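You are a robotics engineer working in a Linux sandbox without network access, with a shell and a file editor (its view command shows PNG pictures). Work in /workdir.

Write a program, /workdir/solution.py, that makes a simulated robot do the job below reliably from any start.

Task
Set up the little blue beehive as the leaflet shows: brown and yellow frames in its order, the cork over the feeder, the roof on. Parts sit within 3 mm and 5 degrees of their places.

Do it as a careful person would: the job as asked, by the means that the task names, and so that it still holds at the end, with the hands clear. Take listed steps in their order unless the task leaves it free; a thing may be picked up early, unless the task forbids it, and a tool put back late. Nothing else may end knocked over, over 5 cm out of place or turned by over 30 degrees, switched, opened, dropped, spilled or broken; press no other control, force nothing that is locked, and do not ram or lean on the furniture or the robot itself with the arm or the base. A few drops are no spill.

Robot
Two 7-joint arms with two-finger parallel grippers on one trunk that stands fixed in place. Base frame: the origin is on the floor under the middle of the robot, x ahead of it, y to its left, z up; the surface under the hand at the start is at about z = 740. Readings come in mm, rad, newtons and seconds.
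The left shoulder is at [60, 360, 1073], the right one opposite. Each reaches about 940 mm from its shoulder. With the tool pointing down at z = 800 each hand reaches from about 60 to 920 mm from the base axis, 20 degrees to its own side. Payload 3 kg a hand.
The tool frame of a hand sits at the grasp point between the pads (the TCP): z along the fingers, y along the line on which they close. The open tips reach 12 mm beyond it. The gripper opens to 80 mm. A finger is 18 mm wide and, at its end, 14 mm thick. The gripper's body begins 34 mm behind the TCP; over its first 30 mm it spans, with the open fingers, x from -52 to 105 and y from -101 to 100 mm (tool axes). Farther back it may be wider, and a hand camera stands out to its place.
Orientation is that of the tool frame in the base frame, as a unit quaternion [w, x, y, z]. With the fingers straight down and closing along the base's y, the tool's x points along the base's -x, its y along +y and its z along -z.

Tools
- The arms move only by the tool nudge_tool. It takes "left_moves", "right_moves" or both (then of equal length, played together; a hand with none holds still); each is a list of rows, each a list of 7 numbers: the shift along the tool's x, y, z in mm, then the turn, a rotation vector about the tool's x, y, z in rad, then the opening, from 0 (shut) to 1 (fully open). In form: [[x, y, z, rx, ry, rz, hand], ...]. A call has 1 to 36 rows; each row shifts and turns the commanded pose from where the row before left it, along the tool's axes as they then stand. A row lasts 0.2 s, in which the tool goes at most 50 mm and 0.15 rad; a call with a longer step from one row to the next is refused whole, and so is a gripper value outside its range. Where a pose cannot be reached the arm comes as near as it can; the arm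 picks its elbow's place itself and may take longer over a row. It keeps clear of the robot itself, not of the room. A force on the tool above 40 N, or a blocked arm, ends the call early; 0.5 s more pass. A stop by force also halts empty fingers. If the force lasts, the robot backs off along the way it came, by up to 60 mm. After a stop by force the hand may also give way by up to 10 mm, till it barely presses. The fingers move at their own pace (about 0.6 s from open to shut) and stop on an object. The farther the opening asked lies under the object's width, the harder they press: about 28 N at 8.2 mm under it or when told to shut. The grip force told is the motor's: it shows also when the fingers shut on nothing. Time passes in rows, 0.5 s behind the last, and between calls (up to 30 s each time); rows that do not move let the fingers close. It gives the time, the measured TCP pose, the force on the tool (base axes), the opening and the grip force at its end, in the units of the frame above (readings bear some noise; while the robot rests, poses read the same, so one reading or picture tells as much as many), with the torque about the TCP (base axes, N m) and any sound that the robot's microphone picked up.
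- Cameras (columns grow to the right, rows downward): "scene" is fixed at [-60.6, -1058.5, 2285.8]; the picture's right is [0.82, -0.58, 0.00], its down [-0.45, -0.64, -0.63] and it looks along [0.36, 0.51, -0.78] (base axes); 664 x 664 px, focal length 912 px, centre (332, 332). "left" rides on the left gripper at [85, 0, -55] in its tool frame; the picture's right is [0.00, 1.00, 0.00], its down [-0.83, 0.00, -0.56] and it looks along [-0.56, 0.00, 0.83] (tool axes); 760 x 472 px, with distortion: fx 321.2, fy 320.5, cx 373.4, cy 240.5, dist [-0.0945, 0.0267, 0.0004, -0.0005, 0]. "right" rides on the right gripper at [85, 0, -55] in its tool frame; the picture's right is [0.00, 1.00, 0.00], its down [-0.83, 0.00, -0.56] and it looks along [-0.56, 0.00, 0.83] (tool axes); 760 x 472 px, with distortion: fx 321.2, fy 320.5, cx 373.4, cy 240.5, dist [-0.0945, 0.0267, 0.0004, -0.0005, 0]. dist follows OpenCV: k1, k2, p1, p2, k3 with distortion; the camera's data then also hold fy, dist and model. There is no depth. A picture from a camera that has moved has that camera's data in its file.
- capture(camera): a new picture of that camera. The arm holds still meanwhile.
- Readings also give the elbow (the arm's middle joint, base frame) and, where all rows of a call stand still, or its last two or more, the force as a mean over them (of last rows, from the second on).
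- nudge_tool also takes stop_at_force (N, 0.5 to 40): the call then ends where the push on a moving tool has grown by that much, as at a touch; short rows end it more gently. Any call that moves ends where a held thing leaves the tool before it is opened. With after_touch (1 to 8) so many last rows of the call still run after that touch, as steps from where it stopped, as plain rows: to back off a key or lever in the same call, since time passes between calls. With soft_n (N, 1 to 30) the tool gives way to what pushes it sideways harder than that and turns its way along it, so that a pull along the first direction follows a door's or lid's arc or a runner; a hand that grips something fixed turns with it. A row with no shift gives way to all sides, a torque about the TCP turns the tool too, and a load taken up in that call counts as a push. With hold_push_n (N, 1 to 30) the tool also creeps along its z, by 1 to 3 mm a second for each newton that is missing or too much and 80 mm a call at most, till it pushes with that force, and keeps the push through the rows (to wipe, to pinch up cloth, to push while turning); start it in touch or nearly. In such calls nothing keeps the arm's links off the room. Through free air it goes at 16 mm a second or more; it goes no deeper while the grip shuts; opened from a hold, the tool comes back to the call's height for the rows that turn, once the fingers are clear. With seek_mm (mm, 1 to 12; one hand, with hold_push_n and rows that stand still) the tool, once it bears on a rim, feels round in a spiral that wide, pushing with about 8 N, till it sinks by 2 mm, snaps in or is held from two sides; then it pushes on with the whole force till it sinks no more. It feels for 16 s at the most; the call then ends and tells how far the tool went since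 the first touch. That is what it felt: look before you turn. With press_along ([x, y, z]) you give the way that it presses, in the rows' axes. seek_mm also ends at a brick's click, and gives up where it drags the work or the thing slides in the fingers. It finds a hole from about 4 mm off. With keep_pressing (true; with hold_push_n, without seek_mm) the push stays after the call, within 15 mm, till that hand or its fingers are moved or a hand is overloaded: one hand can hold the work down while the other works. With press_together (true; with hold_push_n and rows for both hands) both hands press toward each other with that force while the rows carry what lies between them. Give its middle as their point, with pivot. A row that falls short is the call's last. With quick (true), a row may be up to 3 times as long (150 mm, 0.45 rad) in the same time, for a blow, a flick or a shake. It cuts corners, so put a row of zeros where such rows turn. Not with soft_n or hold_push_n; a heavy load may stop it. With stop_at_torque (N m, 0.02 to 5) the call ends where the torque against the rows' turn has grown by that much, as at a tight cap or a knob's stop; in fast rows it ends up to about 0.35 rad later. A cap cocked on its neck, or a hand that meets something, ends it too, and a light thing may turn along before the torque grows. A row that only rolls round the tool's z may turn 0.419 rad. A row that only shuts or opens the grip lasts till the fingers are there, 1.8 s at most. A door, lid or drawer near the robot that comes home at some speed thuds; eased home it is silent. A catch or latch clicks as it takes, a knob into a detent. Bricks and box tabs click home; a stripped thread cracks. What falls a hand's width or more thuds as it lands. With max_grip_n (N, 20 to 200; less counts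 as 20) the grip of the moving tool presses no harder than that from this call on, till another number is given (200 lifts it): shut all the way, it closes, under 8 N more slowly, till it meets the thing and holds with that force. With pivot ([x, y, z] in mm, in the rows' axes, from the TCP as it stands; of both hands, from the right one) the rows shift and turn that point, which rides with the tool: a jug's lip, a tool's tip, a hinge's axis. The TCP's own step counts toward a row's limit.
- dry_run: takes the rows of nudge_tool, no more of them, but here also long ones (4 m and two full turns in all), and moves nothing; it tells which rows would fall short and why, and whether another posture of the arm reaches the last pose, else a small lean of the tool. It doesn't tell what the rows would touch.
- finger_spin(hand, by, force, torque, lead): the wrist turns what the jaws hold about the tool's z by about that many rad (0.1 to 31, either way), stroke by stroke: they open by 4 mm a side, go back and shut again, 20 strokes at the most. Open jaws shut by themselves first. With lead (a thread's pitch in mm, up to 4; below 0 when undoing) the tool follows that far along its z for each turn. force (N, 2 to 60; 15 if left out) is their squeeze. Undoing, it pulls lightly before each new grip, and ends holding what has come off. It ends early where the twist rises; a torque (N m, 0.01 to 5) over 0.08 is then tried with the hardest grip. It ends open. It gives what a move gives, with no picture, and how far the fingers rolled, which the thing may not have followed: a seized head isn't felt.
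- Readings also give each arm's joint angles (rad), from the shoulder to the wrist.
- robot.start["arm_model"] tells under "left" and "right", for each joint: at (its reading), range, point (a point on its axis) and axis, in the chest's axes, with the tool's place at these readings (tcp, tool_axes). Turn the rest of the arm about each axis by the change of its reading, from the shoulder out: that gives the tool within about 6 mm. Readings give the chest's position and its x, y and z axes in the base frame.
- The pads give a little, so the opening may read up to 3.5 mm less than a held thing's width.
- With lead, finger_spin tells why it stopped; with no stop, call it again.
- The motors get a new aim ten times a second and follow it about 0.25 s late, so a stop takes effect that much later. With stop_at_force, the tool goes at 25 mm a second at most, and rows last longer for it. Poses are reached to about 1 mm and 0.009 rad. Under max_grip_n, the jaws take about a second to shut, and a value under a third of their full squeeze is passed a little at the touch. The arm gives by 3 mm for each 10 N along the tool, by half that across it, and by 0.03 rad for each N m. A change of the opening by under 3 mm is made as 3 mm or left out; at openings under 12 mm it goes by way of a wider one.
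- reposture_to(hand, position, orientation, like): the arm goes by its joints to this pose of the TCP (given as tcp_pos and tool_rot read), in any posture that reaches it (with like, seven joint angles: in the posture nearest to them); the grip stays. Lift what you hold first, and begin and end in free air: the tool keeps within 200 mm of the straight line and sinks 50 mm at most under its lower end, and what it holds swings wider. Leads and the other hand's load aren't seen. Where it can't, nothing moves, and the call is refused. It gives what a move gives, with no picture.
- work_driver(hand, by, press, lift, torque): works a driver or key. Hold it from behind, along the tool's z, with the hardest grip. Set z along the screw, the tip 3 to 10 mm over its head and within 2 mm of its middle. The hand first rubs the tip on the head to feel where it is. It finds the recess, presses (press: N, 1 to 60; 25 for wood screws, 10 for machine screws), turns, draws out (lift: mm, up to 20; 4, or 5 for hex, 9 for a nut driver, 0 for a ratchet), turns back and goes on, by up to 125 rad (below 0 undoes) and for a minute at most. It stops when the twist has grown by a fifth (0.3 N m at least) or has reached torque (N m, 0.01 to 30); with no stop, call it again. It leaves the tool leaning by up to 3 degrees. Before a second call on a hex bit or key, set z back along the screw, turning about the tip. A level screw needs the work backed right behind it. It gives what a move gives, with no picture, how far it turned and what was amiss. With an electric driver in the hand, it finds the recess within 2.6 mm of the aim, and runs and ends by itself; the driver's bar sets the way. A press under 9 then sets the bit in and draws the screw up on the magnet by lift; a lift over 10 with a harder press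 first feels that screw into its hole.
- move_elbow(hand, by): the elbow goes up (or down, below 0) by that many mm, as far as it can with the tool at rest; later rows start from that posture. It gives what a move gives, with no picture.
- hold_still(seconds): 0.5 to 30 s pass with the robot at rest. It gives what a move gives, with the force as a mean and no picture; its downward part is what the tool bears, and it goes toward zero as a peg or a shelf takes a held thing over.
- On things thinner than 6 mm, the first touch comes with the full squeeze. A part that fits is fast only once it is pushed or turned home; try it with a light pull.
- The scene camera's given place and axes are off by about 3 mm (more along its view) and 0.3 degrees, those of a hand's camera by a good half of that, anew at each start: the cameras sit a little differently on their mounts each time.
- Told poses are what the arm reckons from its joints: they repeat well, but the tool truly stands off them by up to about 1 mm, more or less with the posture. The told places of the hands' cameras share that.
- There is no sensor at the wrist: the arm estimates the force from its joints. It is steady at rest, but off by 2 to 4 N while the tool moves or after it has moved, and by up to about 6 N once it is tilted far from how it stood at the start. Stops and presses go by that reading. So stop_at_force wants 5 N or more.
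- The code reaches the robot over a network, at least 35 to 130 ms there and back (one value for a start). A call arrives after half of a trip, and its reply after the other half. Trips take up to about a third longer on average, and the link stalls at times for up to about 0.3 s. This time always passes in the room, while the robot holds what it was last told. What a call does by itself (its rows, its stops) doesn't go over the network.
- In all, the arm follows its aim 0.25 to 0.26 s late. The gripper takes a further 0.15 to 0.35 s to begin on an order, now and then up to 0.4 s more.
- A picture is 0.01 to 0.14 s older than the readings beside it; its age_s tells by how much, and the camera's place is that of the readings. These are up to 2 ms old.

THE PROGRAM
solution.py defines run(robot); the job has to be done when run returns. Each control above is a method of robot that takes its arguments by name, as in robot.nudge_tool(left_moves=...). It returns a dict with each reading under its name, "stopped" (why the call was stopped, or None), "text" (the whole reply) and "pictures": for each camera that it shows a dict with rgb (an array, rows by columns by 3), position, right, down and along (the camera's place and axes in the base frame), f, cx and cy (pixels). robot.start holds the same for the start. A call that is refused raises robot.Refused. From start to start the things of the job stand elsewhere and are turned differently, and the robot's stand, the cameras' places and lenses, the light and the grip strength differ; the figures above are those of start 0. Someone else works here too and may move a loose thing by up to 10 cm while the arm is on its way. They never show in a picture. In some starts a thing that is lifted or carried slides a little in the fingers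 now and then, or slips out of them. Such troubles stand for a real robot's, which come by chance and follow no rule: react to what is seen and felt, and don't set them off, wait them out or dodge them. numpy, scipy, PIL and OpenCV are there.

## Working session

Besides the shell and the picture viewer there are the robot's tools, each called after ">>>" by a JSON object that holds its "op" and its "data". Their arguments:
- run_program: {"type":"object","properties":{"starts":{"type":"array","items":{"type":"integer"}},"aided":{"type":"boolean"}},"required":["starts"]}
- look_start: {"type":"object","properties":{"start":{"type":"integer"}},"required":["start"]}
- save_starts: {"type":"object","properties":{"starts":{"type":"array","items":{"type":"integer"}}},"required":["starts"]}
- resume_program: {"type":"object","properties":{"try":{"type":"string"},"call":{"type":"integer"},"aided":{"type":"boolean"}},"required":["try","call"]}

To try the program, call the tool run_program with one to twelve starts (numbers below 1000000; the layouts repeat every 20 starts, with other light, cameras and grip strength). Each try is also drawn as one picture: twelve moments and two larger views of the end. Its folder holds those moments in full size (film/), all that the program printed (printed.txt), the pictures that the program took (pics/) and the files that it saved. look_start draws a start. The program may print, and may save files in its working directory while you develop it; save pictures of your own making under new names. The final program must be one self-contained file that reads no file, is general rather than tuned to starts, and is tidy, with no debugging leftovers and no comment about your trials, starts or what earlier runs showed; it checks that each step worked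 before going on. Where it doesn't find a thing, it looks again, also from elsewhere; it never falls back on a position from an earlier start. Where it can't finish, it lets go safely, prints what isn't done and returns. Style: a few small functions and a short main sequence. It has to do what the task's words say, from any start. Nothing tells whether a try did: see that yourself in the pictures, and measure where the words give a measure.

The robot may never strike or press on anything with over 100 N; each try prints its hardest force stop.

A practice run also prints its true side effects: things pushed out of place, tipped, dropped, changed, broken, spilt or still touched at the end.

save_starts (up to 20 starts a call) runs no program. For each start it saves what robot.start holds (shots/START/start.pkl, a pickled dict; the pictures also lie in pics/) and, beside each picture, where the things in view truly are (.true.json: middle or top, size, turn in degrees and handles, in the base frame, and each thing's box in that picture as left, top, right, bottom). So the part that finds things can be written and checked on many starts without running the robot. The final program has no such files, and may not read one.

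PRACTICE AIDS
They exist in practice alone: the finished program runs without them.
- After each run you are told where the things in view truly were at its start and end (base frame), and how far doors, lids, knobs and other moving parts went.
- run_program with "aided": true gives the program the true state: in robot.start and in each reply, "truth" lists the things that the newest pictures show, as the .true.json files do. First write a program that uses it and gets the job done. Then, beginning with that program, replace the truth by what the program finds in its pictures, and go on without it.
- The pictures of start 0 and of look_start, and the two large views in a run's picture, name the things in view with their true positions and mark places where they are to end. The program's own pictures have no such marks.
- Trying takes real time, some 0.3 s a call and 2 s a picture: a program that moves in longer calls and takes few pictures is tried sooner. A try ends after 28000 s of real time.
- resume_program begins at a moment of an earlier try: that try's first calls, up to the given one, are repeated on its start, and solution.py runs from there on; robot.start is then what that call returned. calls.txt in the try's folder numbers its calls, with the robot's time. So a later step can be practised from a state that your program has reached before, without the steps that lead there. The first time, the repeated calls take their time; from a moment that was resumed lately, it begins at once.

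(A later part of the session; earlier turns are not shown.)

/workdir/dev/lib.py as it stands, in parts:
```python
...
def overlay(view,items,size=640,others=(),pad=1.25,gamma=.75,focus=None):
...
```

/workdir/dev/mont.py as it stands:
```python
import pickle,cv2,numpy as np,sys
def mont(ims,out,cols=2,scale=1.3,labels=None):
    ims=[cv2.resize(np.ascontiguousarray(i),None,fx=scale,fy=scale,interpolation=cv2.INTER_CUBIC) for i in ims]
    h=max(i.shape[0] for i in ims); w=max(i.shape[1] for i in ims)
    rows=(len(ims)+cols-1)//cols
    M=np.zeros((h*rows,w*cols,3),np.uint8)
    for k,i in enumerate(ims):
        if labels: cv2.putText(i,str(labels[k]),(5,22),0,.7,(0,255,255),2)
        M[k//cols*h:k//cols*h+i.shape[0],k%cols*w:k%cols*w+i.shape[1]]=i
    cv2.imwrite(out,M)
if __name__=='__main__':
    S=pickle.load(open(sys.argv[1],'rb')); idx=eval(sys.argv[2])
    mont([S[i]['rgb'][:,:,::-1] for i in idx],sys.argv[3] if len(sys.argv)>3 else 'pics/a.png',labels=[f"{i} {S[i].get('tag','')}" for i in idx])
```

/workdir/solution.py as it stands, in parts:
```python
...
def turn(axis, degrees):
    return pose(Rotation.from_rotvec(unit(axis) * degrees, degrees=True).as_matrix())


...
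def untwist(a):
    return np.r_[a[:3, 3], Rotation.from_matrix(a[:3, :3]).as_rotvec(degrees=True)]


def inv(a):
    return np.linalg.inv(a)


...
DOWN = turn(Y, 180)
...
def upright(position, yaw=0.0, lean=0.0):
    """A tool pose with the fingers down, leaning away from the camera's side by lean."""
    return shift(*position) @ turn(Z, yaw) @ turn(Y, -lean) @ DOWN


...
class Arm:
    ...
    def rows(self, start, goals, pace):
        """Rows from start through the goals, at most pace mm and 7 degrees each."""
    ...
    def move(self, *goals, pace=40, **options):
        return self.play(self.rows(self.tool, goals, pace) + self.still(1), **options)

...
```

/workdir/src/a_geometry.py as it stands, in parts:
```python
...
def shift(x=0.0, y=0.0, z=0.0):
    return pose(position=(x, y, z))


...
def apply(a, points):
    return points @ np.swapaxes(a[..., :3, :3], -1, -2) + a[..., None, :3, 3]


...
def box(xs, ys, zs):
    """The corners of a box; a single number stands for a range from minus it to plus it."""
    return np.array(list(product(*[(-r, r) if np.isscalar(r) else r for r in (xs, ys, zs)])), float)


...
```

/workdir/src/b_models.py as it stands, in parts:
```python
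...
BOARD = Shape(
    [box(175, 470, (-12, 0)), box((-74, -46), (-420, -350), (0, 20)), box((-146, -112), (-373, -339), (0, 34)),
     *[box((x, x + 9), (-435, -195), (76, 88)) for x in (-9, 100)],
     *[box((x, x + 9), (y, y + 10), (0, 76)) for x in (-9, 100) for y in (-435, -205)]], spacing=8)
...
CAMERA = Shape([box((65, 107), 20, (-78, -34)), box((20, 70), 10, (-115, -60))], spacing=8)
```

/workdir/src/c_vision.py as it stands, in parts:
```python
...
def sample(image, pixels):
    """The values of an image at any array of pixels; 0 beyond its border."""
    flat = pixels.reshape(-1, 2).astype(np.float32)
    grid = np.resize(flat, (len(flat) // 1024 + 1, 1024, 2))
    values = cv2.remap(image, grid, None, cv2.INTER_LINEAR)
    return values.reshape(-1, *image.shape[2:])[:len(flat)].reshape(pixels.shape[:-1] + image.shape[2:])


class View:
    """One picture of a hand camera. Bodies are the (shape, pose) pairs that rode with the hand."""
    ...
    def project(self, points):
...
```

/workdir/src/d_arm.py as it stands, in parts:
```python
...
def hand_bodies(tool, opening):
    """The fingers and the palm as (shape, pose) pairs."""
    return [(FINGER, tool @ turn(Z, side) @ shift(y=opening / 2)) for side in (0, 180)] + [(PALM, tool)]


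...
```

View /workdir/start0/pics/000_scene.png

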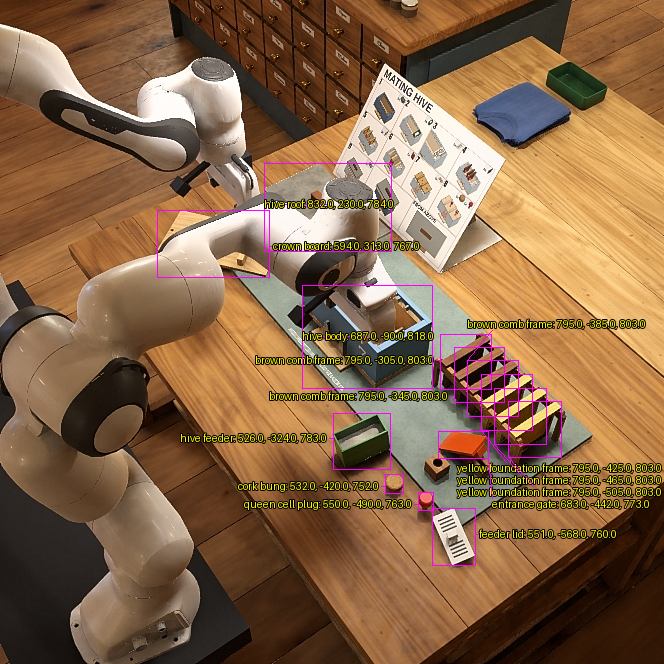

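View /workdir/pics/leaf.png

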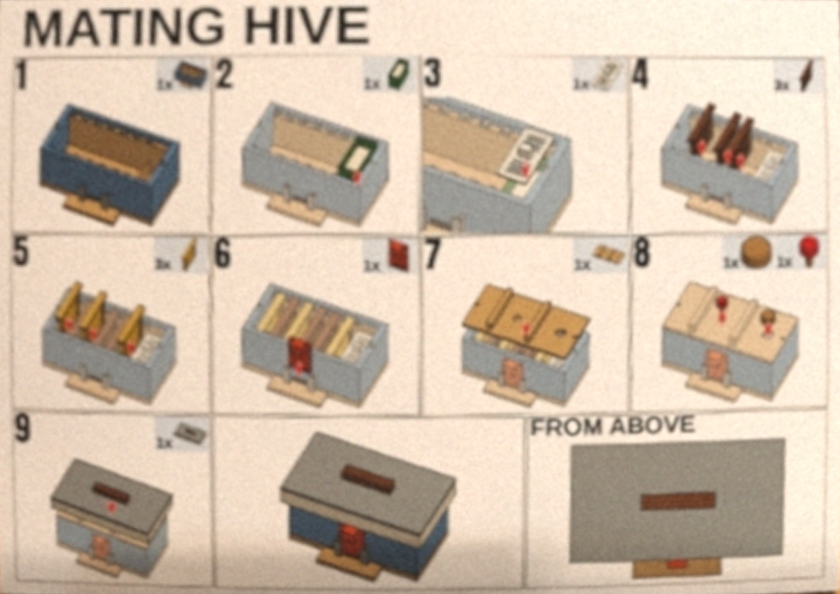

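```bash
cd /workdir && python3 - <<'E'
import sys,pickle
sys.path.insert(0,'dev')
from mont import mont
S=pickle.load(open('runs/006_start0/shots.pkl','rb'))
mont([S[i]['rgb'][:,:,::-1] for i in (0,1,15,16)],'pics/a.png',2,1.2)
print(S[0].keys())
for t in S[0]['truth']: print(t)
E
```

```text
dict_keys(['position', 'right', 'down', 'along', 'f', 'cx', 'cy', 'fy', 'dist', 'model', 'age_s', 'rgb', 'cam', 'tag', 'truth', 'tcp', 'width'])
{'name': 'yellow foundation frame', 'centre': [795.0, -425.0, 803.0], 'size': [16.0, 116.0, 91.0], 'yaw': -90.0, 'tilt': 0, 'foot_top_z': [758.0, 849.0]}
{'name': 'brown comb frame', 'centre': [795.0, -305.0, 803.0], 'size': [16.0, 116.0, 91.0], 'yaw': -90.0, 'tilt': 0, 'foot_top_z': [758.0, 849.0]}
{'name': 'yellow foundation frame', 'centre': [795.0, -465.0, 803.0], 'size': [16.0, 116.0, 91.0], 'yaw': -90.0, 'tilt': 0, 'foot_top_z': [758.0, 849.0]}
{'name': 'brown comb frame', 'centre': [795.0, -345.0, 803.0], 'size': [16.0, 116.0, 91.0], 'yaw': -90.0, 'tilt': 0, 'foot_top_z': [758.0, 849.0]}
{'name': 'brown comb frame', 'centre': [795.0, -385.0, 803.0], 'size': [16.0, 116.0, 91.0], 'yaw': -90.0, 'tilt': 0, 'foot_top_z': [758.0, 849.0]}
{'name': 'yellow foundation frame', 'centre': [795.0, -505.0, 803.0], 'size': [16.0, 116.0, 91.0], 'yaw': -90.0, 'tilt': 0, 'foot_top_z': [758.0, 849.0]}
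{'name': 'hive feeder', 'centre': [526.0, -324.0, 783.0], 'size': [44.0, 96.0, 74.0], 'yaw': -101.0, 'tilt': 8, 'foot_top_z': [740.0, 827.0]}
{'name': 'feeder lid', 'centre': [551.0, -568.0, 760.0], 'size': [44.0, 96.0, 26.0], 'yaw': 162.0, 'tilt': 16, 'foot_top_z': [738.0, 782.0]}
{'name': 'entrance gate', 'centre': [683.0, -442.0, 773.0], 'size': [50.0, 23.0, 92.0], 'yaw': 15.0, 'tilt': 54, 'foot_top_z': [737.0, 810.0]}
{'name': 'crown board', 'centre': [594.0, 313.0, 767.0], 'size': [266.0, 138.0, 30.0], 'yaw': 127.0, 'tilt': 0, 'foot_top_z': [752.0, 782.0]}
{'name': 'queen cell plug', 'centre': [550.0, -490.0, 763.0], 'size': [26.0, 25.0, 46.0], 'yaw': 83.0, 'tilt': 0, 'foot_top_z': [740.0, 786.0]}
{'name': 'cork bung', 'centre': [532.0, -420.0, 752.0], 'size': [34.0, 33.0, 24.0], 'yaw': 65.0, 'tilt': 0, 'foot_top_z': [740.0, 764.0]}
{'name': 'hive roof', 'centre': [832.0, 230.0, 784.0], 'size': [289.0, 161.0, 64.0], 'yaw': -90.0, 'tilt': 0, 'foot_top_z': [752.0, 816.0]}
{'name': 'hive body', 'centre': [687.0, -90.0, 818.0], 'size': [266.0, 174.0, 133.0], 'yaw': -90.0, 'tilt': 0, 'foot_top_z': [752.0, 885.0]}
```

View /workdir/pics/a.png

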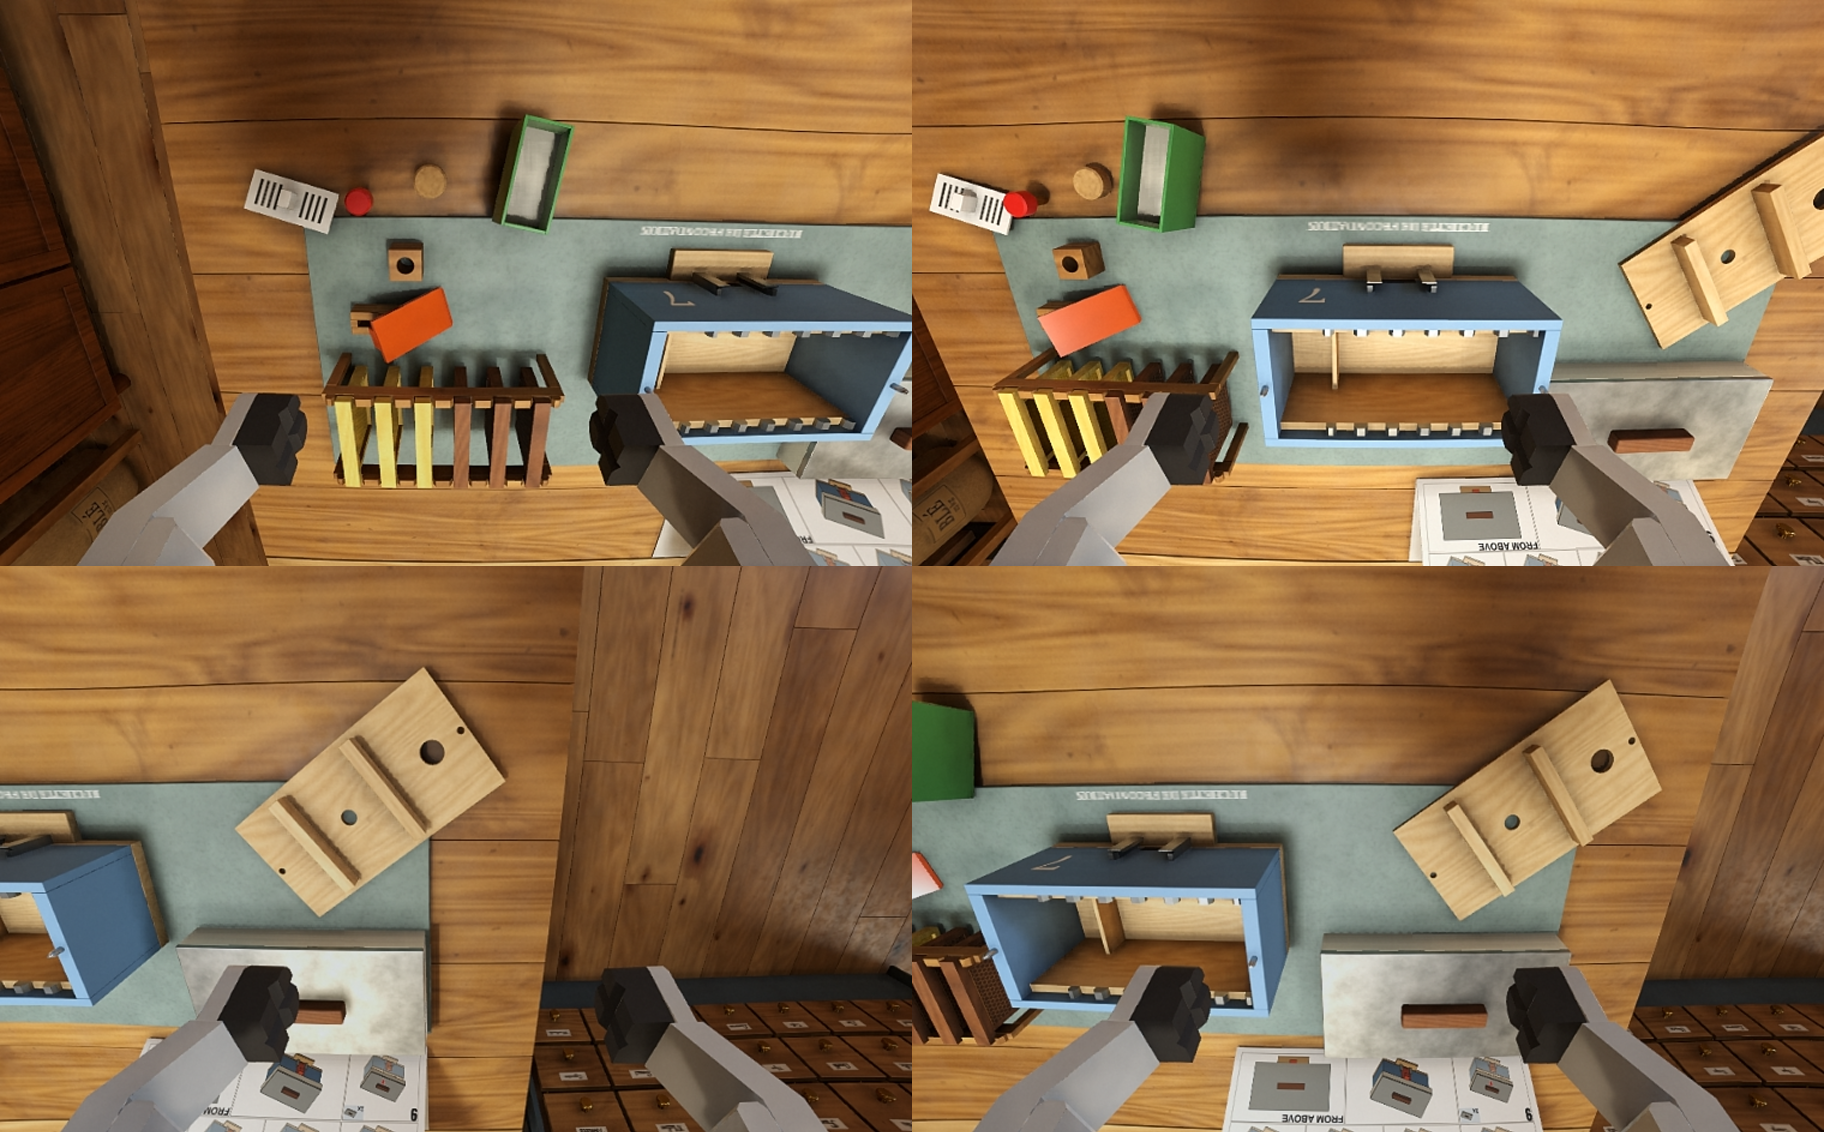

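```bash
cd /workdir
python3 - <<'E'
import sys,pickle,glob
sys.path.insert(0,'dev')
from lib import *
# colour statistics at the middle of each part's top, and close-ups of the holders
for f in sorted(glob.glob('runs/00[67]*/shots.pkl')):
    S=pickle.load(open(f,'rb')); out=[]
    for n,i,dz in (('feeder lid',0,-5),('entrance gate',0,3),('cork bung',0,12),('queen cell plug',0,20),('crown board',15,-7),('hive roof',15,32),('brown comb frame',0,45),('yellow foundation frame',0,45)):
        t=[t for t in S[i]['truth'] if t['name']==n]
        if not t: continue
        v=View(S[i]); c=np.array(t[0]['centre'])+[0,0,dz]
        if n=='hive roof': c+=[-40,0,-20]
        hsv=cv2.cvtColor(v.rgb/255,cv2.COLOR_RGB2HSV); h=sample(hsv,v.project(c[None]))[0]
        out.append(f"{n.split()[-1] if 'frame' not in n else n[:3]} {h[0]:.0f}/{h[1]:.2f}/{h[2]:.2f}")
    hsv=cv2.cvtColor(View(S[0]).rgb/255,cv2.COLOR_RGB2HSV)
    print(f[5:16],' '.join(out),'table',np.median(hsv[20:90,250:700].reshape(-1,3),0))
ims=[]
for f,i in (('runs/007_start9',9),('runs/007_start10',0),('runs/007_start16',9),('runs/007_start16',10),('runs/007_start3',9),('runs/007_start3',10),('runs/007_start15',9),('runs/006_start14',10)):
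    S=pickle.load(open(f+'/shots.pkl','rb'))
    H=[np.array(t['centre']) for t in S[2]['truth'] if t['name']=='hive body'][0]+[58,0,-66]
    v=View(S[i]); ims.append(overlay(v,[(BOARD,shift(*H))],480,focus=apply(shift(*H),box((-146,-46),(-420,-339),(0,34)))))
mont(ims,'pics/a.png',4,1)
E
```

```text
006_start0/ lid 35/0.18/0.62 gate 18/0.92/0.83 bung 33/0.59/0.65 plug 3/0.82/0.65 board 36/0.39/0.77 roof 52/0.08/0.84 bro 24/0.56/0.66 yel 50/0.53/0.88 table [29.24  0.63  0.64]
006_start14 lid 26/0.27/0.41 gate 15/0.95/0.56 bung 32/0.52/0.82 plug 247/0.51/0.98 board 60/0.22/1.00 roof 58/0.00/1.00 bro 14/0.16/0.50 yel 47/0.48/0.99 table [26.12  0.6   0.66]
007_start10 lid 19/0.04/0.90 gate 19/0.88/0.98 bung 34/0.50/0.91 plug 1/0.51/0.99 board 40/0.29/0.92 roof 309/0.01/0.88 bro 24/0.49/0.82 yel 60/0.35/1.00 table [29.41  0.58  0.76]
007_start15 lid 34/0.17/0.79 gate 21/0.78/1.00 bung 36/0.50/1.00 plug 3/0.31/1.00 board 36/0.41/1.00 roof 33/0.15/0.95 bro 24/0.51/0.92 yel 24/0.80/0.10 table [28.6   0.58  0.85]
007_start16 lid 56/0.01/0.99 gate 11/0.73/0.76 bung 33/0.57/0.89 plug 2/0.60/1.00 board 36/0.43/0.77 roof 54/0.06/0.94 bro 25/0.32/0.17 yel 58/0.50/1.00 table [28.63  0.6   0.75]
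007_start3/ lid 32/0.10/0.74 gate 16/0.87/0.82 bung 33/0.58/0.72 plug 3/0.83/0.70 board 35/0.44/1.00 roof 57/0.08/1.00 bro 23/0.37/0.13 yel 46/0.55/0.97 table [28.42  0.63  0.62]
007_start6/ lid 117/0.01/0.94 gate 17/0.75/0.84 bung 34/0.50/0.80 plug 0/0.57/0.87 board 36/0.33/0.88 roof 329/0.00/0.90 bro 23/0.51/0.71 yel 54/0.44/0.91 table [29.15  0.58  0.69]
007_start9/ lid 29/0.13/0.69 gate 17/0.91/0.79 bung 33/0.55/0.75 plug 2/0.60/0.89 board 32/0.56/0.67 roof 43/0.10/0.81 bro 23/0.55/0.67 yel 45/0.56/0.99 table [28.2   0.6   0.63]
```

View /workdir/pics/a.png

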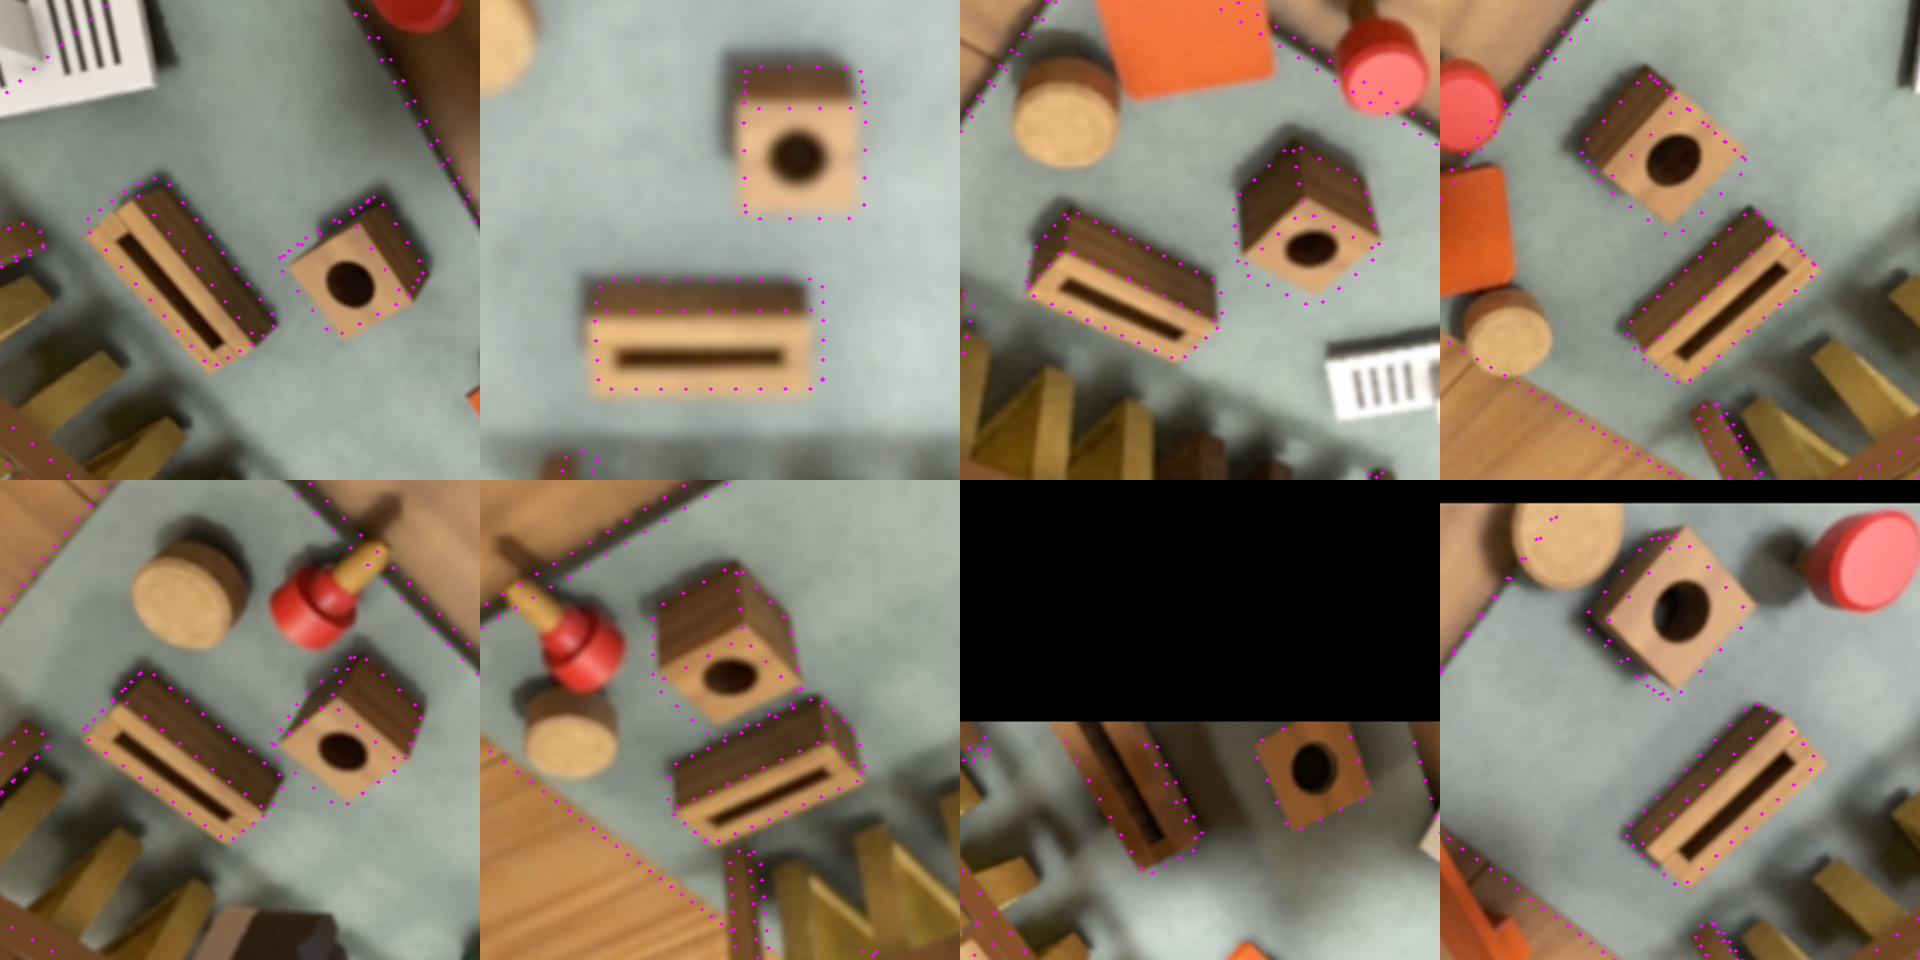

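```bash
cd /workdir && cat > /tmp/main.py <<'E'
import pickle
def run(robot):
    L,R=Arm(robot,'left'),Arm(robot,'right'); shots=[]
    def snap(a,tag):
        r=robot.capture(camera=a.name); shots.append(dict(r['pictures'][a.name],cam=a.name,tag=tag,tcp=a.tool,width=a.width,other=(R if a is L else L).tool,owidth=(R if a is L else L).width))
    def go(a,G):
        d=robot.dry_run(**{a.name+'_moves':a.rows(a.tool,[G],100)[:36]})
        s=a.move(G); e=untwist(inv(G)@a.tool)
        print(a.name,s,G[:3,3].round(),e.round(1),np.round(a.reading[a.name+'_joint angles'],2),'DRY',{k:v for k,v in d.items() if k!='pictures'})
    M=shift(520,0,1020)
    def V(a,ang,flip,back): return M@turn(X,-a.side*ang)@turn(Z,flip)@DOWN@shift(z=-back)
    go(L,V(L,50,-90,200))
    R.opening=15
    for f in (90,45,0,-45):
        go(R,V(R,30,f,40)); snap(L,'hand')
    go(R,V(R,50,90,0)); snap(L,'hand')
    L.opening=60
    for b in (100,60,40,20,10,0):
        go(L,V(L,50,-90,b))
    snap(L,'near'); snap(R,'near')
    go(L,V(L,50,-90,150)); go(R,V(R,50,90,100))
    go(R,V(R,50,0,100));go(R,V(R,50,-90,100)); go(L,V(L,50,0,150)); go(L,V(L,50,90,150)); snap(L,'hand'); snap(R,'hand')
    go(R,upright([950,-300,1000]))
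    pickle.dump(shots,open('shots.pkl','wb'))
E
cat src/[a-d]*.py /tmp/main.py > solution.py
```

```text
(no output)
```

>>> {"op": "run_program", "data": {"starts": [7]}}

```text
start 7: the program ran to its end; ended at 46 s after 47 calls; force stops 0; side effects: none; picture: runs/008_start7/film.png
truly, at the start (base frame, mm): yellow foundation frame middle [745.0, -225.0, 803.0], turned -90.0 degrees; brown comb frame middle [745.0, -105.0, 803.0], turned -90.0 degrees; yellow foundation frame middle [745.0, -265.0, 803.0], turned -90.0 degrees; brown comb frame middle [745.0, -145.0, 803.0], turned -90.0 degrees; brown comb frame middle [745.0, -185.0, 803.0], turned -90.0 degrees; yellow foundation frame middle [745.0, -305.0, 803.0], turned -90.0 degrees; hive feeder middle [629.0, -116.0, 789.0], turned 150.0 degrees; feeder lid middle [467.0, -153.0, 753.0], turned -83.0 degrees; entrance gate middle [624.0, -275.0, 797.0], turned -90.0 degrees; crown board middle [517.0, 415.0, 767.0], turned -95.0 degrees; queen cell plug middle [496.0, -319.0, 763.0], turned -133.0 degrees; cork bung middle [559.0, -297.0, 764.0], turned -25.0 degrees; hive roof middle [782.0, 430.0, 784.0], turned -90.0 degrees; hive body middle [637.0, 110.0, 818.0], turned -90.0 degrees; hive parts board middle [695.0, 110.0, 793.0], turned -90.0 degrees
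truly, at the end (base frame, mm): yellow foundation frame middle [745.0, -225.0, 803.0], turned -90.0 degrees; brown comb frame middle [745.0, -105.0, 803.0], turned -90.0 degrees; yellow foundation frame middle [745.0, -265.0, 803.0], turned -90.0 degrees; brown comb frame middle [745.0, -145.0, 803.0], turned -90.0 degrees; brown comb frame middle [745.0, -185.0, 803.0], turned -90.0 degrees; yellow foundation frame middle [745.0, -305.0, 803.0], turned -90.0 degrees; hive feeder middle [629.0, -116.0, 789.0], turned 150.0 degrees; feeder lid middle [467.0, -153.0, 753.0], turned -83.0 degrees; entrance gate middle [624.0, -275.0, 797.0], turned -90.0 degrees; crown board middle [517.0, 415.0, 767.0], turned -95.0 degrees; queen cell plug middle [496.0, -319.0, 763.0], turned -133.0 degrees; cork bung middle [559.0, -297.0, 764.0], turned -25.0 degrees; hive roof middle [782.0, 430.0, 784.0], turned -90.0 degrees; hive body middle [637.0, 110.0, 818.0], turned -90.0 degrees; hive parts board middle [695.0, 110.0, 793.0], turned -90.0 degrees
 ] [ 0.61 -0.05 -0.18  2.3   1.16  0.85 -1.93] DRY {'stopped': None, 'text': 'every row is in reach', 'every row is in reach': ''}
left None [ 520.   31. 1046.] [ 0.2 -0.1 -0.2  0.  -0.   0. ] [ 0.63 -0.01 -0.16  2.29  1.2   0.82 -1.95] DRY {'stopped': None, 'text': 'every row is in reach', 'every row is in reach': ''}
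left None [ 520.   15. 1033.] [ 0.1  0.   0.3  0.  -0.   0. ] [ 0.64  0.03 -0.14  2.27  1.24  0.79 -1.98] DRY {'stopped': None, 'text': 'every row is in reach', 'every row is in reach': ''}
left None [ 520.    8. 1026.] [ 0.  -0.3 -0.3  0.  -0.   0. ] [ 0.65  0.05 -0.13  2.26  1.26  0.78 -1.98] DRY {'stopped': None, 'text': 'every row is in reach', 'every row is in reach': ''}
left None [ 520.    0. 1020.] [-0.1  0.3 -0.2  0.1  0.1 -0. ] [ 0.65  0.07 -0.12  2.25  1.28  0.77 -2.  ] DRY {'stopped': None, 'text': 'every row is in reach', 'every row is in reach': ''}
left None [ 520.  115. 1116.] [-0.3  0.2 -0.2 -0.1  0.1 -0.1] [ 0.52 -0.2  -0.23  2.32  0.99  1.   -1.85] DRY {'stopped': None, 'text': 'every row is in reach', 'every row is in reach': ''}
right None [ 520.  -77. 1084.] [ 0.3  0.4  0.1  0.  -0.1 -0.1] [ 0.26 -0.12  0.1   2.32  1.12  0.94 -1.92] DRY {'stopped': None, 'text': 'every row is in reach', 'every row is in reach': ''}
right None [ 520.  -77. 1084.] [ 0.7 -0.3  0.1 -0.1 -0.2  0.1] [ 0.22 -0.13  0.13  2.32  1.12  0.94 -0.34] DRY {'stopped': None, 'text': 'every row is in reach', 'every row is in reach': ''}
right None [ 520.  -77. 1084.] [ 0.3  0.2  0.4 -0.   0.   0. ] [ 0.19 -0.12  0.17  2.31  1.12  0.95  1.23] DRY {'stopped': None, 'text': 'every row is in reach', 'every row is in reach': ''}
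left None [ 520.  115. 1116.] [-0.2  0.2  0.6  0.2  0.   0.1] [ 0.43 -0.2  -0.15  2.32  1.01  1.02 -0.29] DRY {'stopped': None, 'text': 'every row is in reach', 'every row is in reach': ''}
left None [ 520.  115. 1116.] [ 0.5  0.2  0.3  0.  -0.3  0.3] [ 0.35 -0.2  -0.07  2.32  1.01  1.02  1.28] DRY {'stopped': None, 'text': 'every row is in reach', 'every row is in reach': ''}
right None [ 950. -300. 1000.] [101.3  51.7 -20.5 -11.2   2.   21. ] [0.08 1.08 0.05 0.52 0.15 1.52 0.46] DRY {'stopped': None, 'text': 'right hand would fall short: row 12, 13, 14, 15 (row 12: the arm is stretched; short by 18.0 mm and 0.052 rad; no clear posture reaches the last pose from here)', 'right hand would fall short': 'row 12, 13, 14, 15 (row 12: the arm is stretched; short by 18.0 mm and 0.052 rad; no clear posture reaches the last pose from here)'}
```

```bash
cd /workdir && cut -c1-150 runs/008_start7/printed.txt | head -12; python3 - <<'E'
import sys,pickle,glob
sys.path.insert(0,'dev')
from lib import *
S=pickle.load(open('runs/008_start7/shots.pkl','rb'))
ims=[]
for s in S:
    v=View(s); items=hand_bodies(s['other'],s['owidth'])+[(CAMERA,s['other'])]
    ims.append(overlay(v,items,620,focus=apply(s['other'],box((-55,107),105,(-110,12))),pad=1.05))
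mont(ims[:6]+ims[7:],'pics/a.png',4,.8)
E
```

```text
left None [ 520.  153. 1149.] [ 0.  -0.2 -0.4  0.  -0.   0. ] [ 0.49 -0.27 -0.3   2.3   0.9   1.09 -1.81] DRY {'stopped': None, 'text': 'every row is 
right None [ 520.  -20. 1055.] [ 0.4  0.1  0.1 -0.1  0.3 -0.2] [ 0.42 -0.01  0.13  2.22  0.66  0.77 -1.47] DRY {'stopped': None, 'text': 'every row is
right None [ 520.  -20. 1055.] [-1.1 -0.1  0.6 -0.2 -0.1  0.1] [ 0.41 -0.01  0.14  2.21  0.67  0.76 -0.68] DRY {'stopped': None, 'text': 'every row is
right None [ 520.  -20. 1055.] [ 1.   0.2 -0.9 -0.  -0.4  0.1] [ 0.4  -0.02  0.15  2.22  0.67  0.76  0.1 ] DRY {'stopped': None, 'text': 'every row is
right None [ 520.  -20. 1055.] [ 0.1 -0.1 -0.2  0.1 -0.1  0. ] [ 0.39 -0.01  0.16  2.22  0.66  0.77  0.89] DRY {'stopped': None, 'text': 'every row is
right None [ 520.    0. 1020.] [-0.3  0.2  0.  -0.4 -0.1  0.2] [ 0.35  0.07  0.18  2.25  1.26  0.76 -1.99] DRY {'stopped': None, 'text': 'every row is
left None [ 520.   77. 1084.] [ 0.1 -0.2  1.   0.  -0.   0. ] [ 0.58 -0.12 -0.21  2.32  1.08  0.91 -1.89] DRY {'stopped': None, 'text': 'every row is 
left None [ 520.   46. 1059.] [-0.2  0.1 -0.2  0.  -0.   0. ] [ 0.61 -0.05 -0.18  2.3   1.16  0.85 -1.93] DRY {'stopped': None, 'text': 'every row is 
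left None [ 520.   31. 1046.] [ 0.2 -0.1 -0.2  0.  -0.   0. ] [ 0.63 -0.01 -0.16  2.29  1.2   0.82 -1.95] DRY {'stopped': None, 'text': 'every row is 
left None [ 520.   15. 1033.] [ 0.1  0.   0.3  0.  -0.   0. ] [ 0.64  0.03 -0.14  2.27  1.24  0.79 -1.98] DRY {'stopped': None, 'text': 'every row is 
left None [ 520.    8. 1026.] [ 0.  -0.3 -0.3  0.  -0.   0. ] [ 0.65  0.05 -0.13  2.26  1.26  0.78 -1.98] DRY {'stopped': None, 'text': 'every row is 
left None [ 520.    0. 1020.] [-0.1  0.3 -0.2  0.1  0.1 -0. ] [ 0.65  0.07 -0.12  2.25  1.28  0.77 -2.  ] DRY {'stopped': None, 'text': 'every row is 
```

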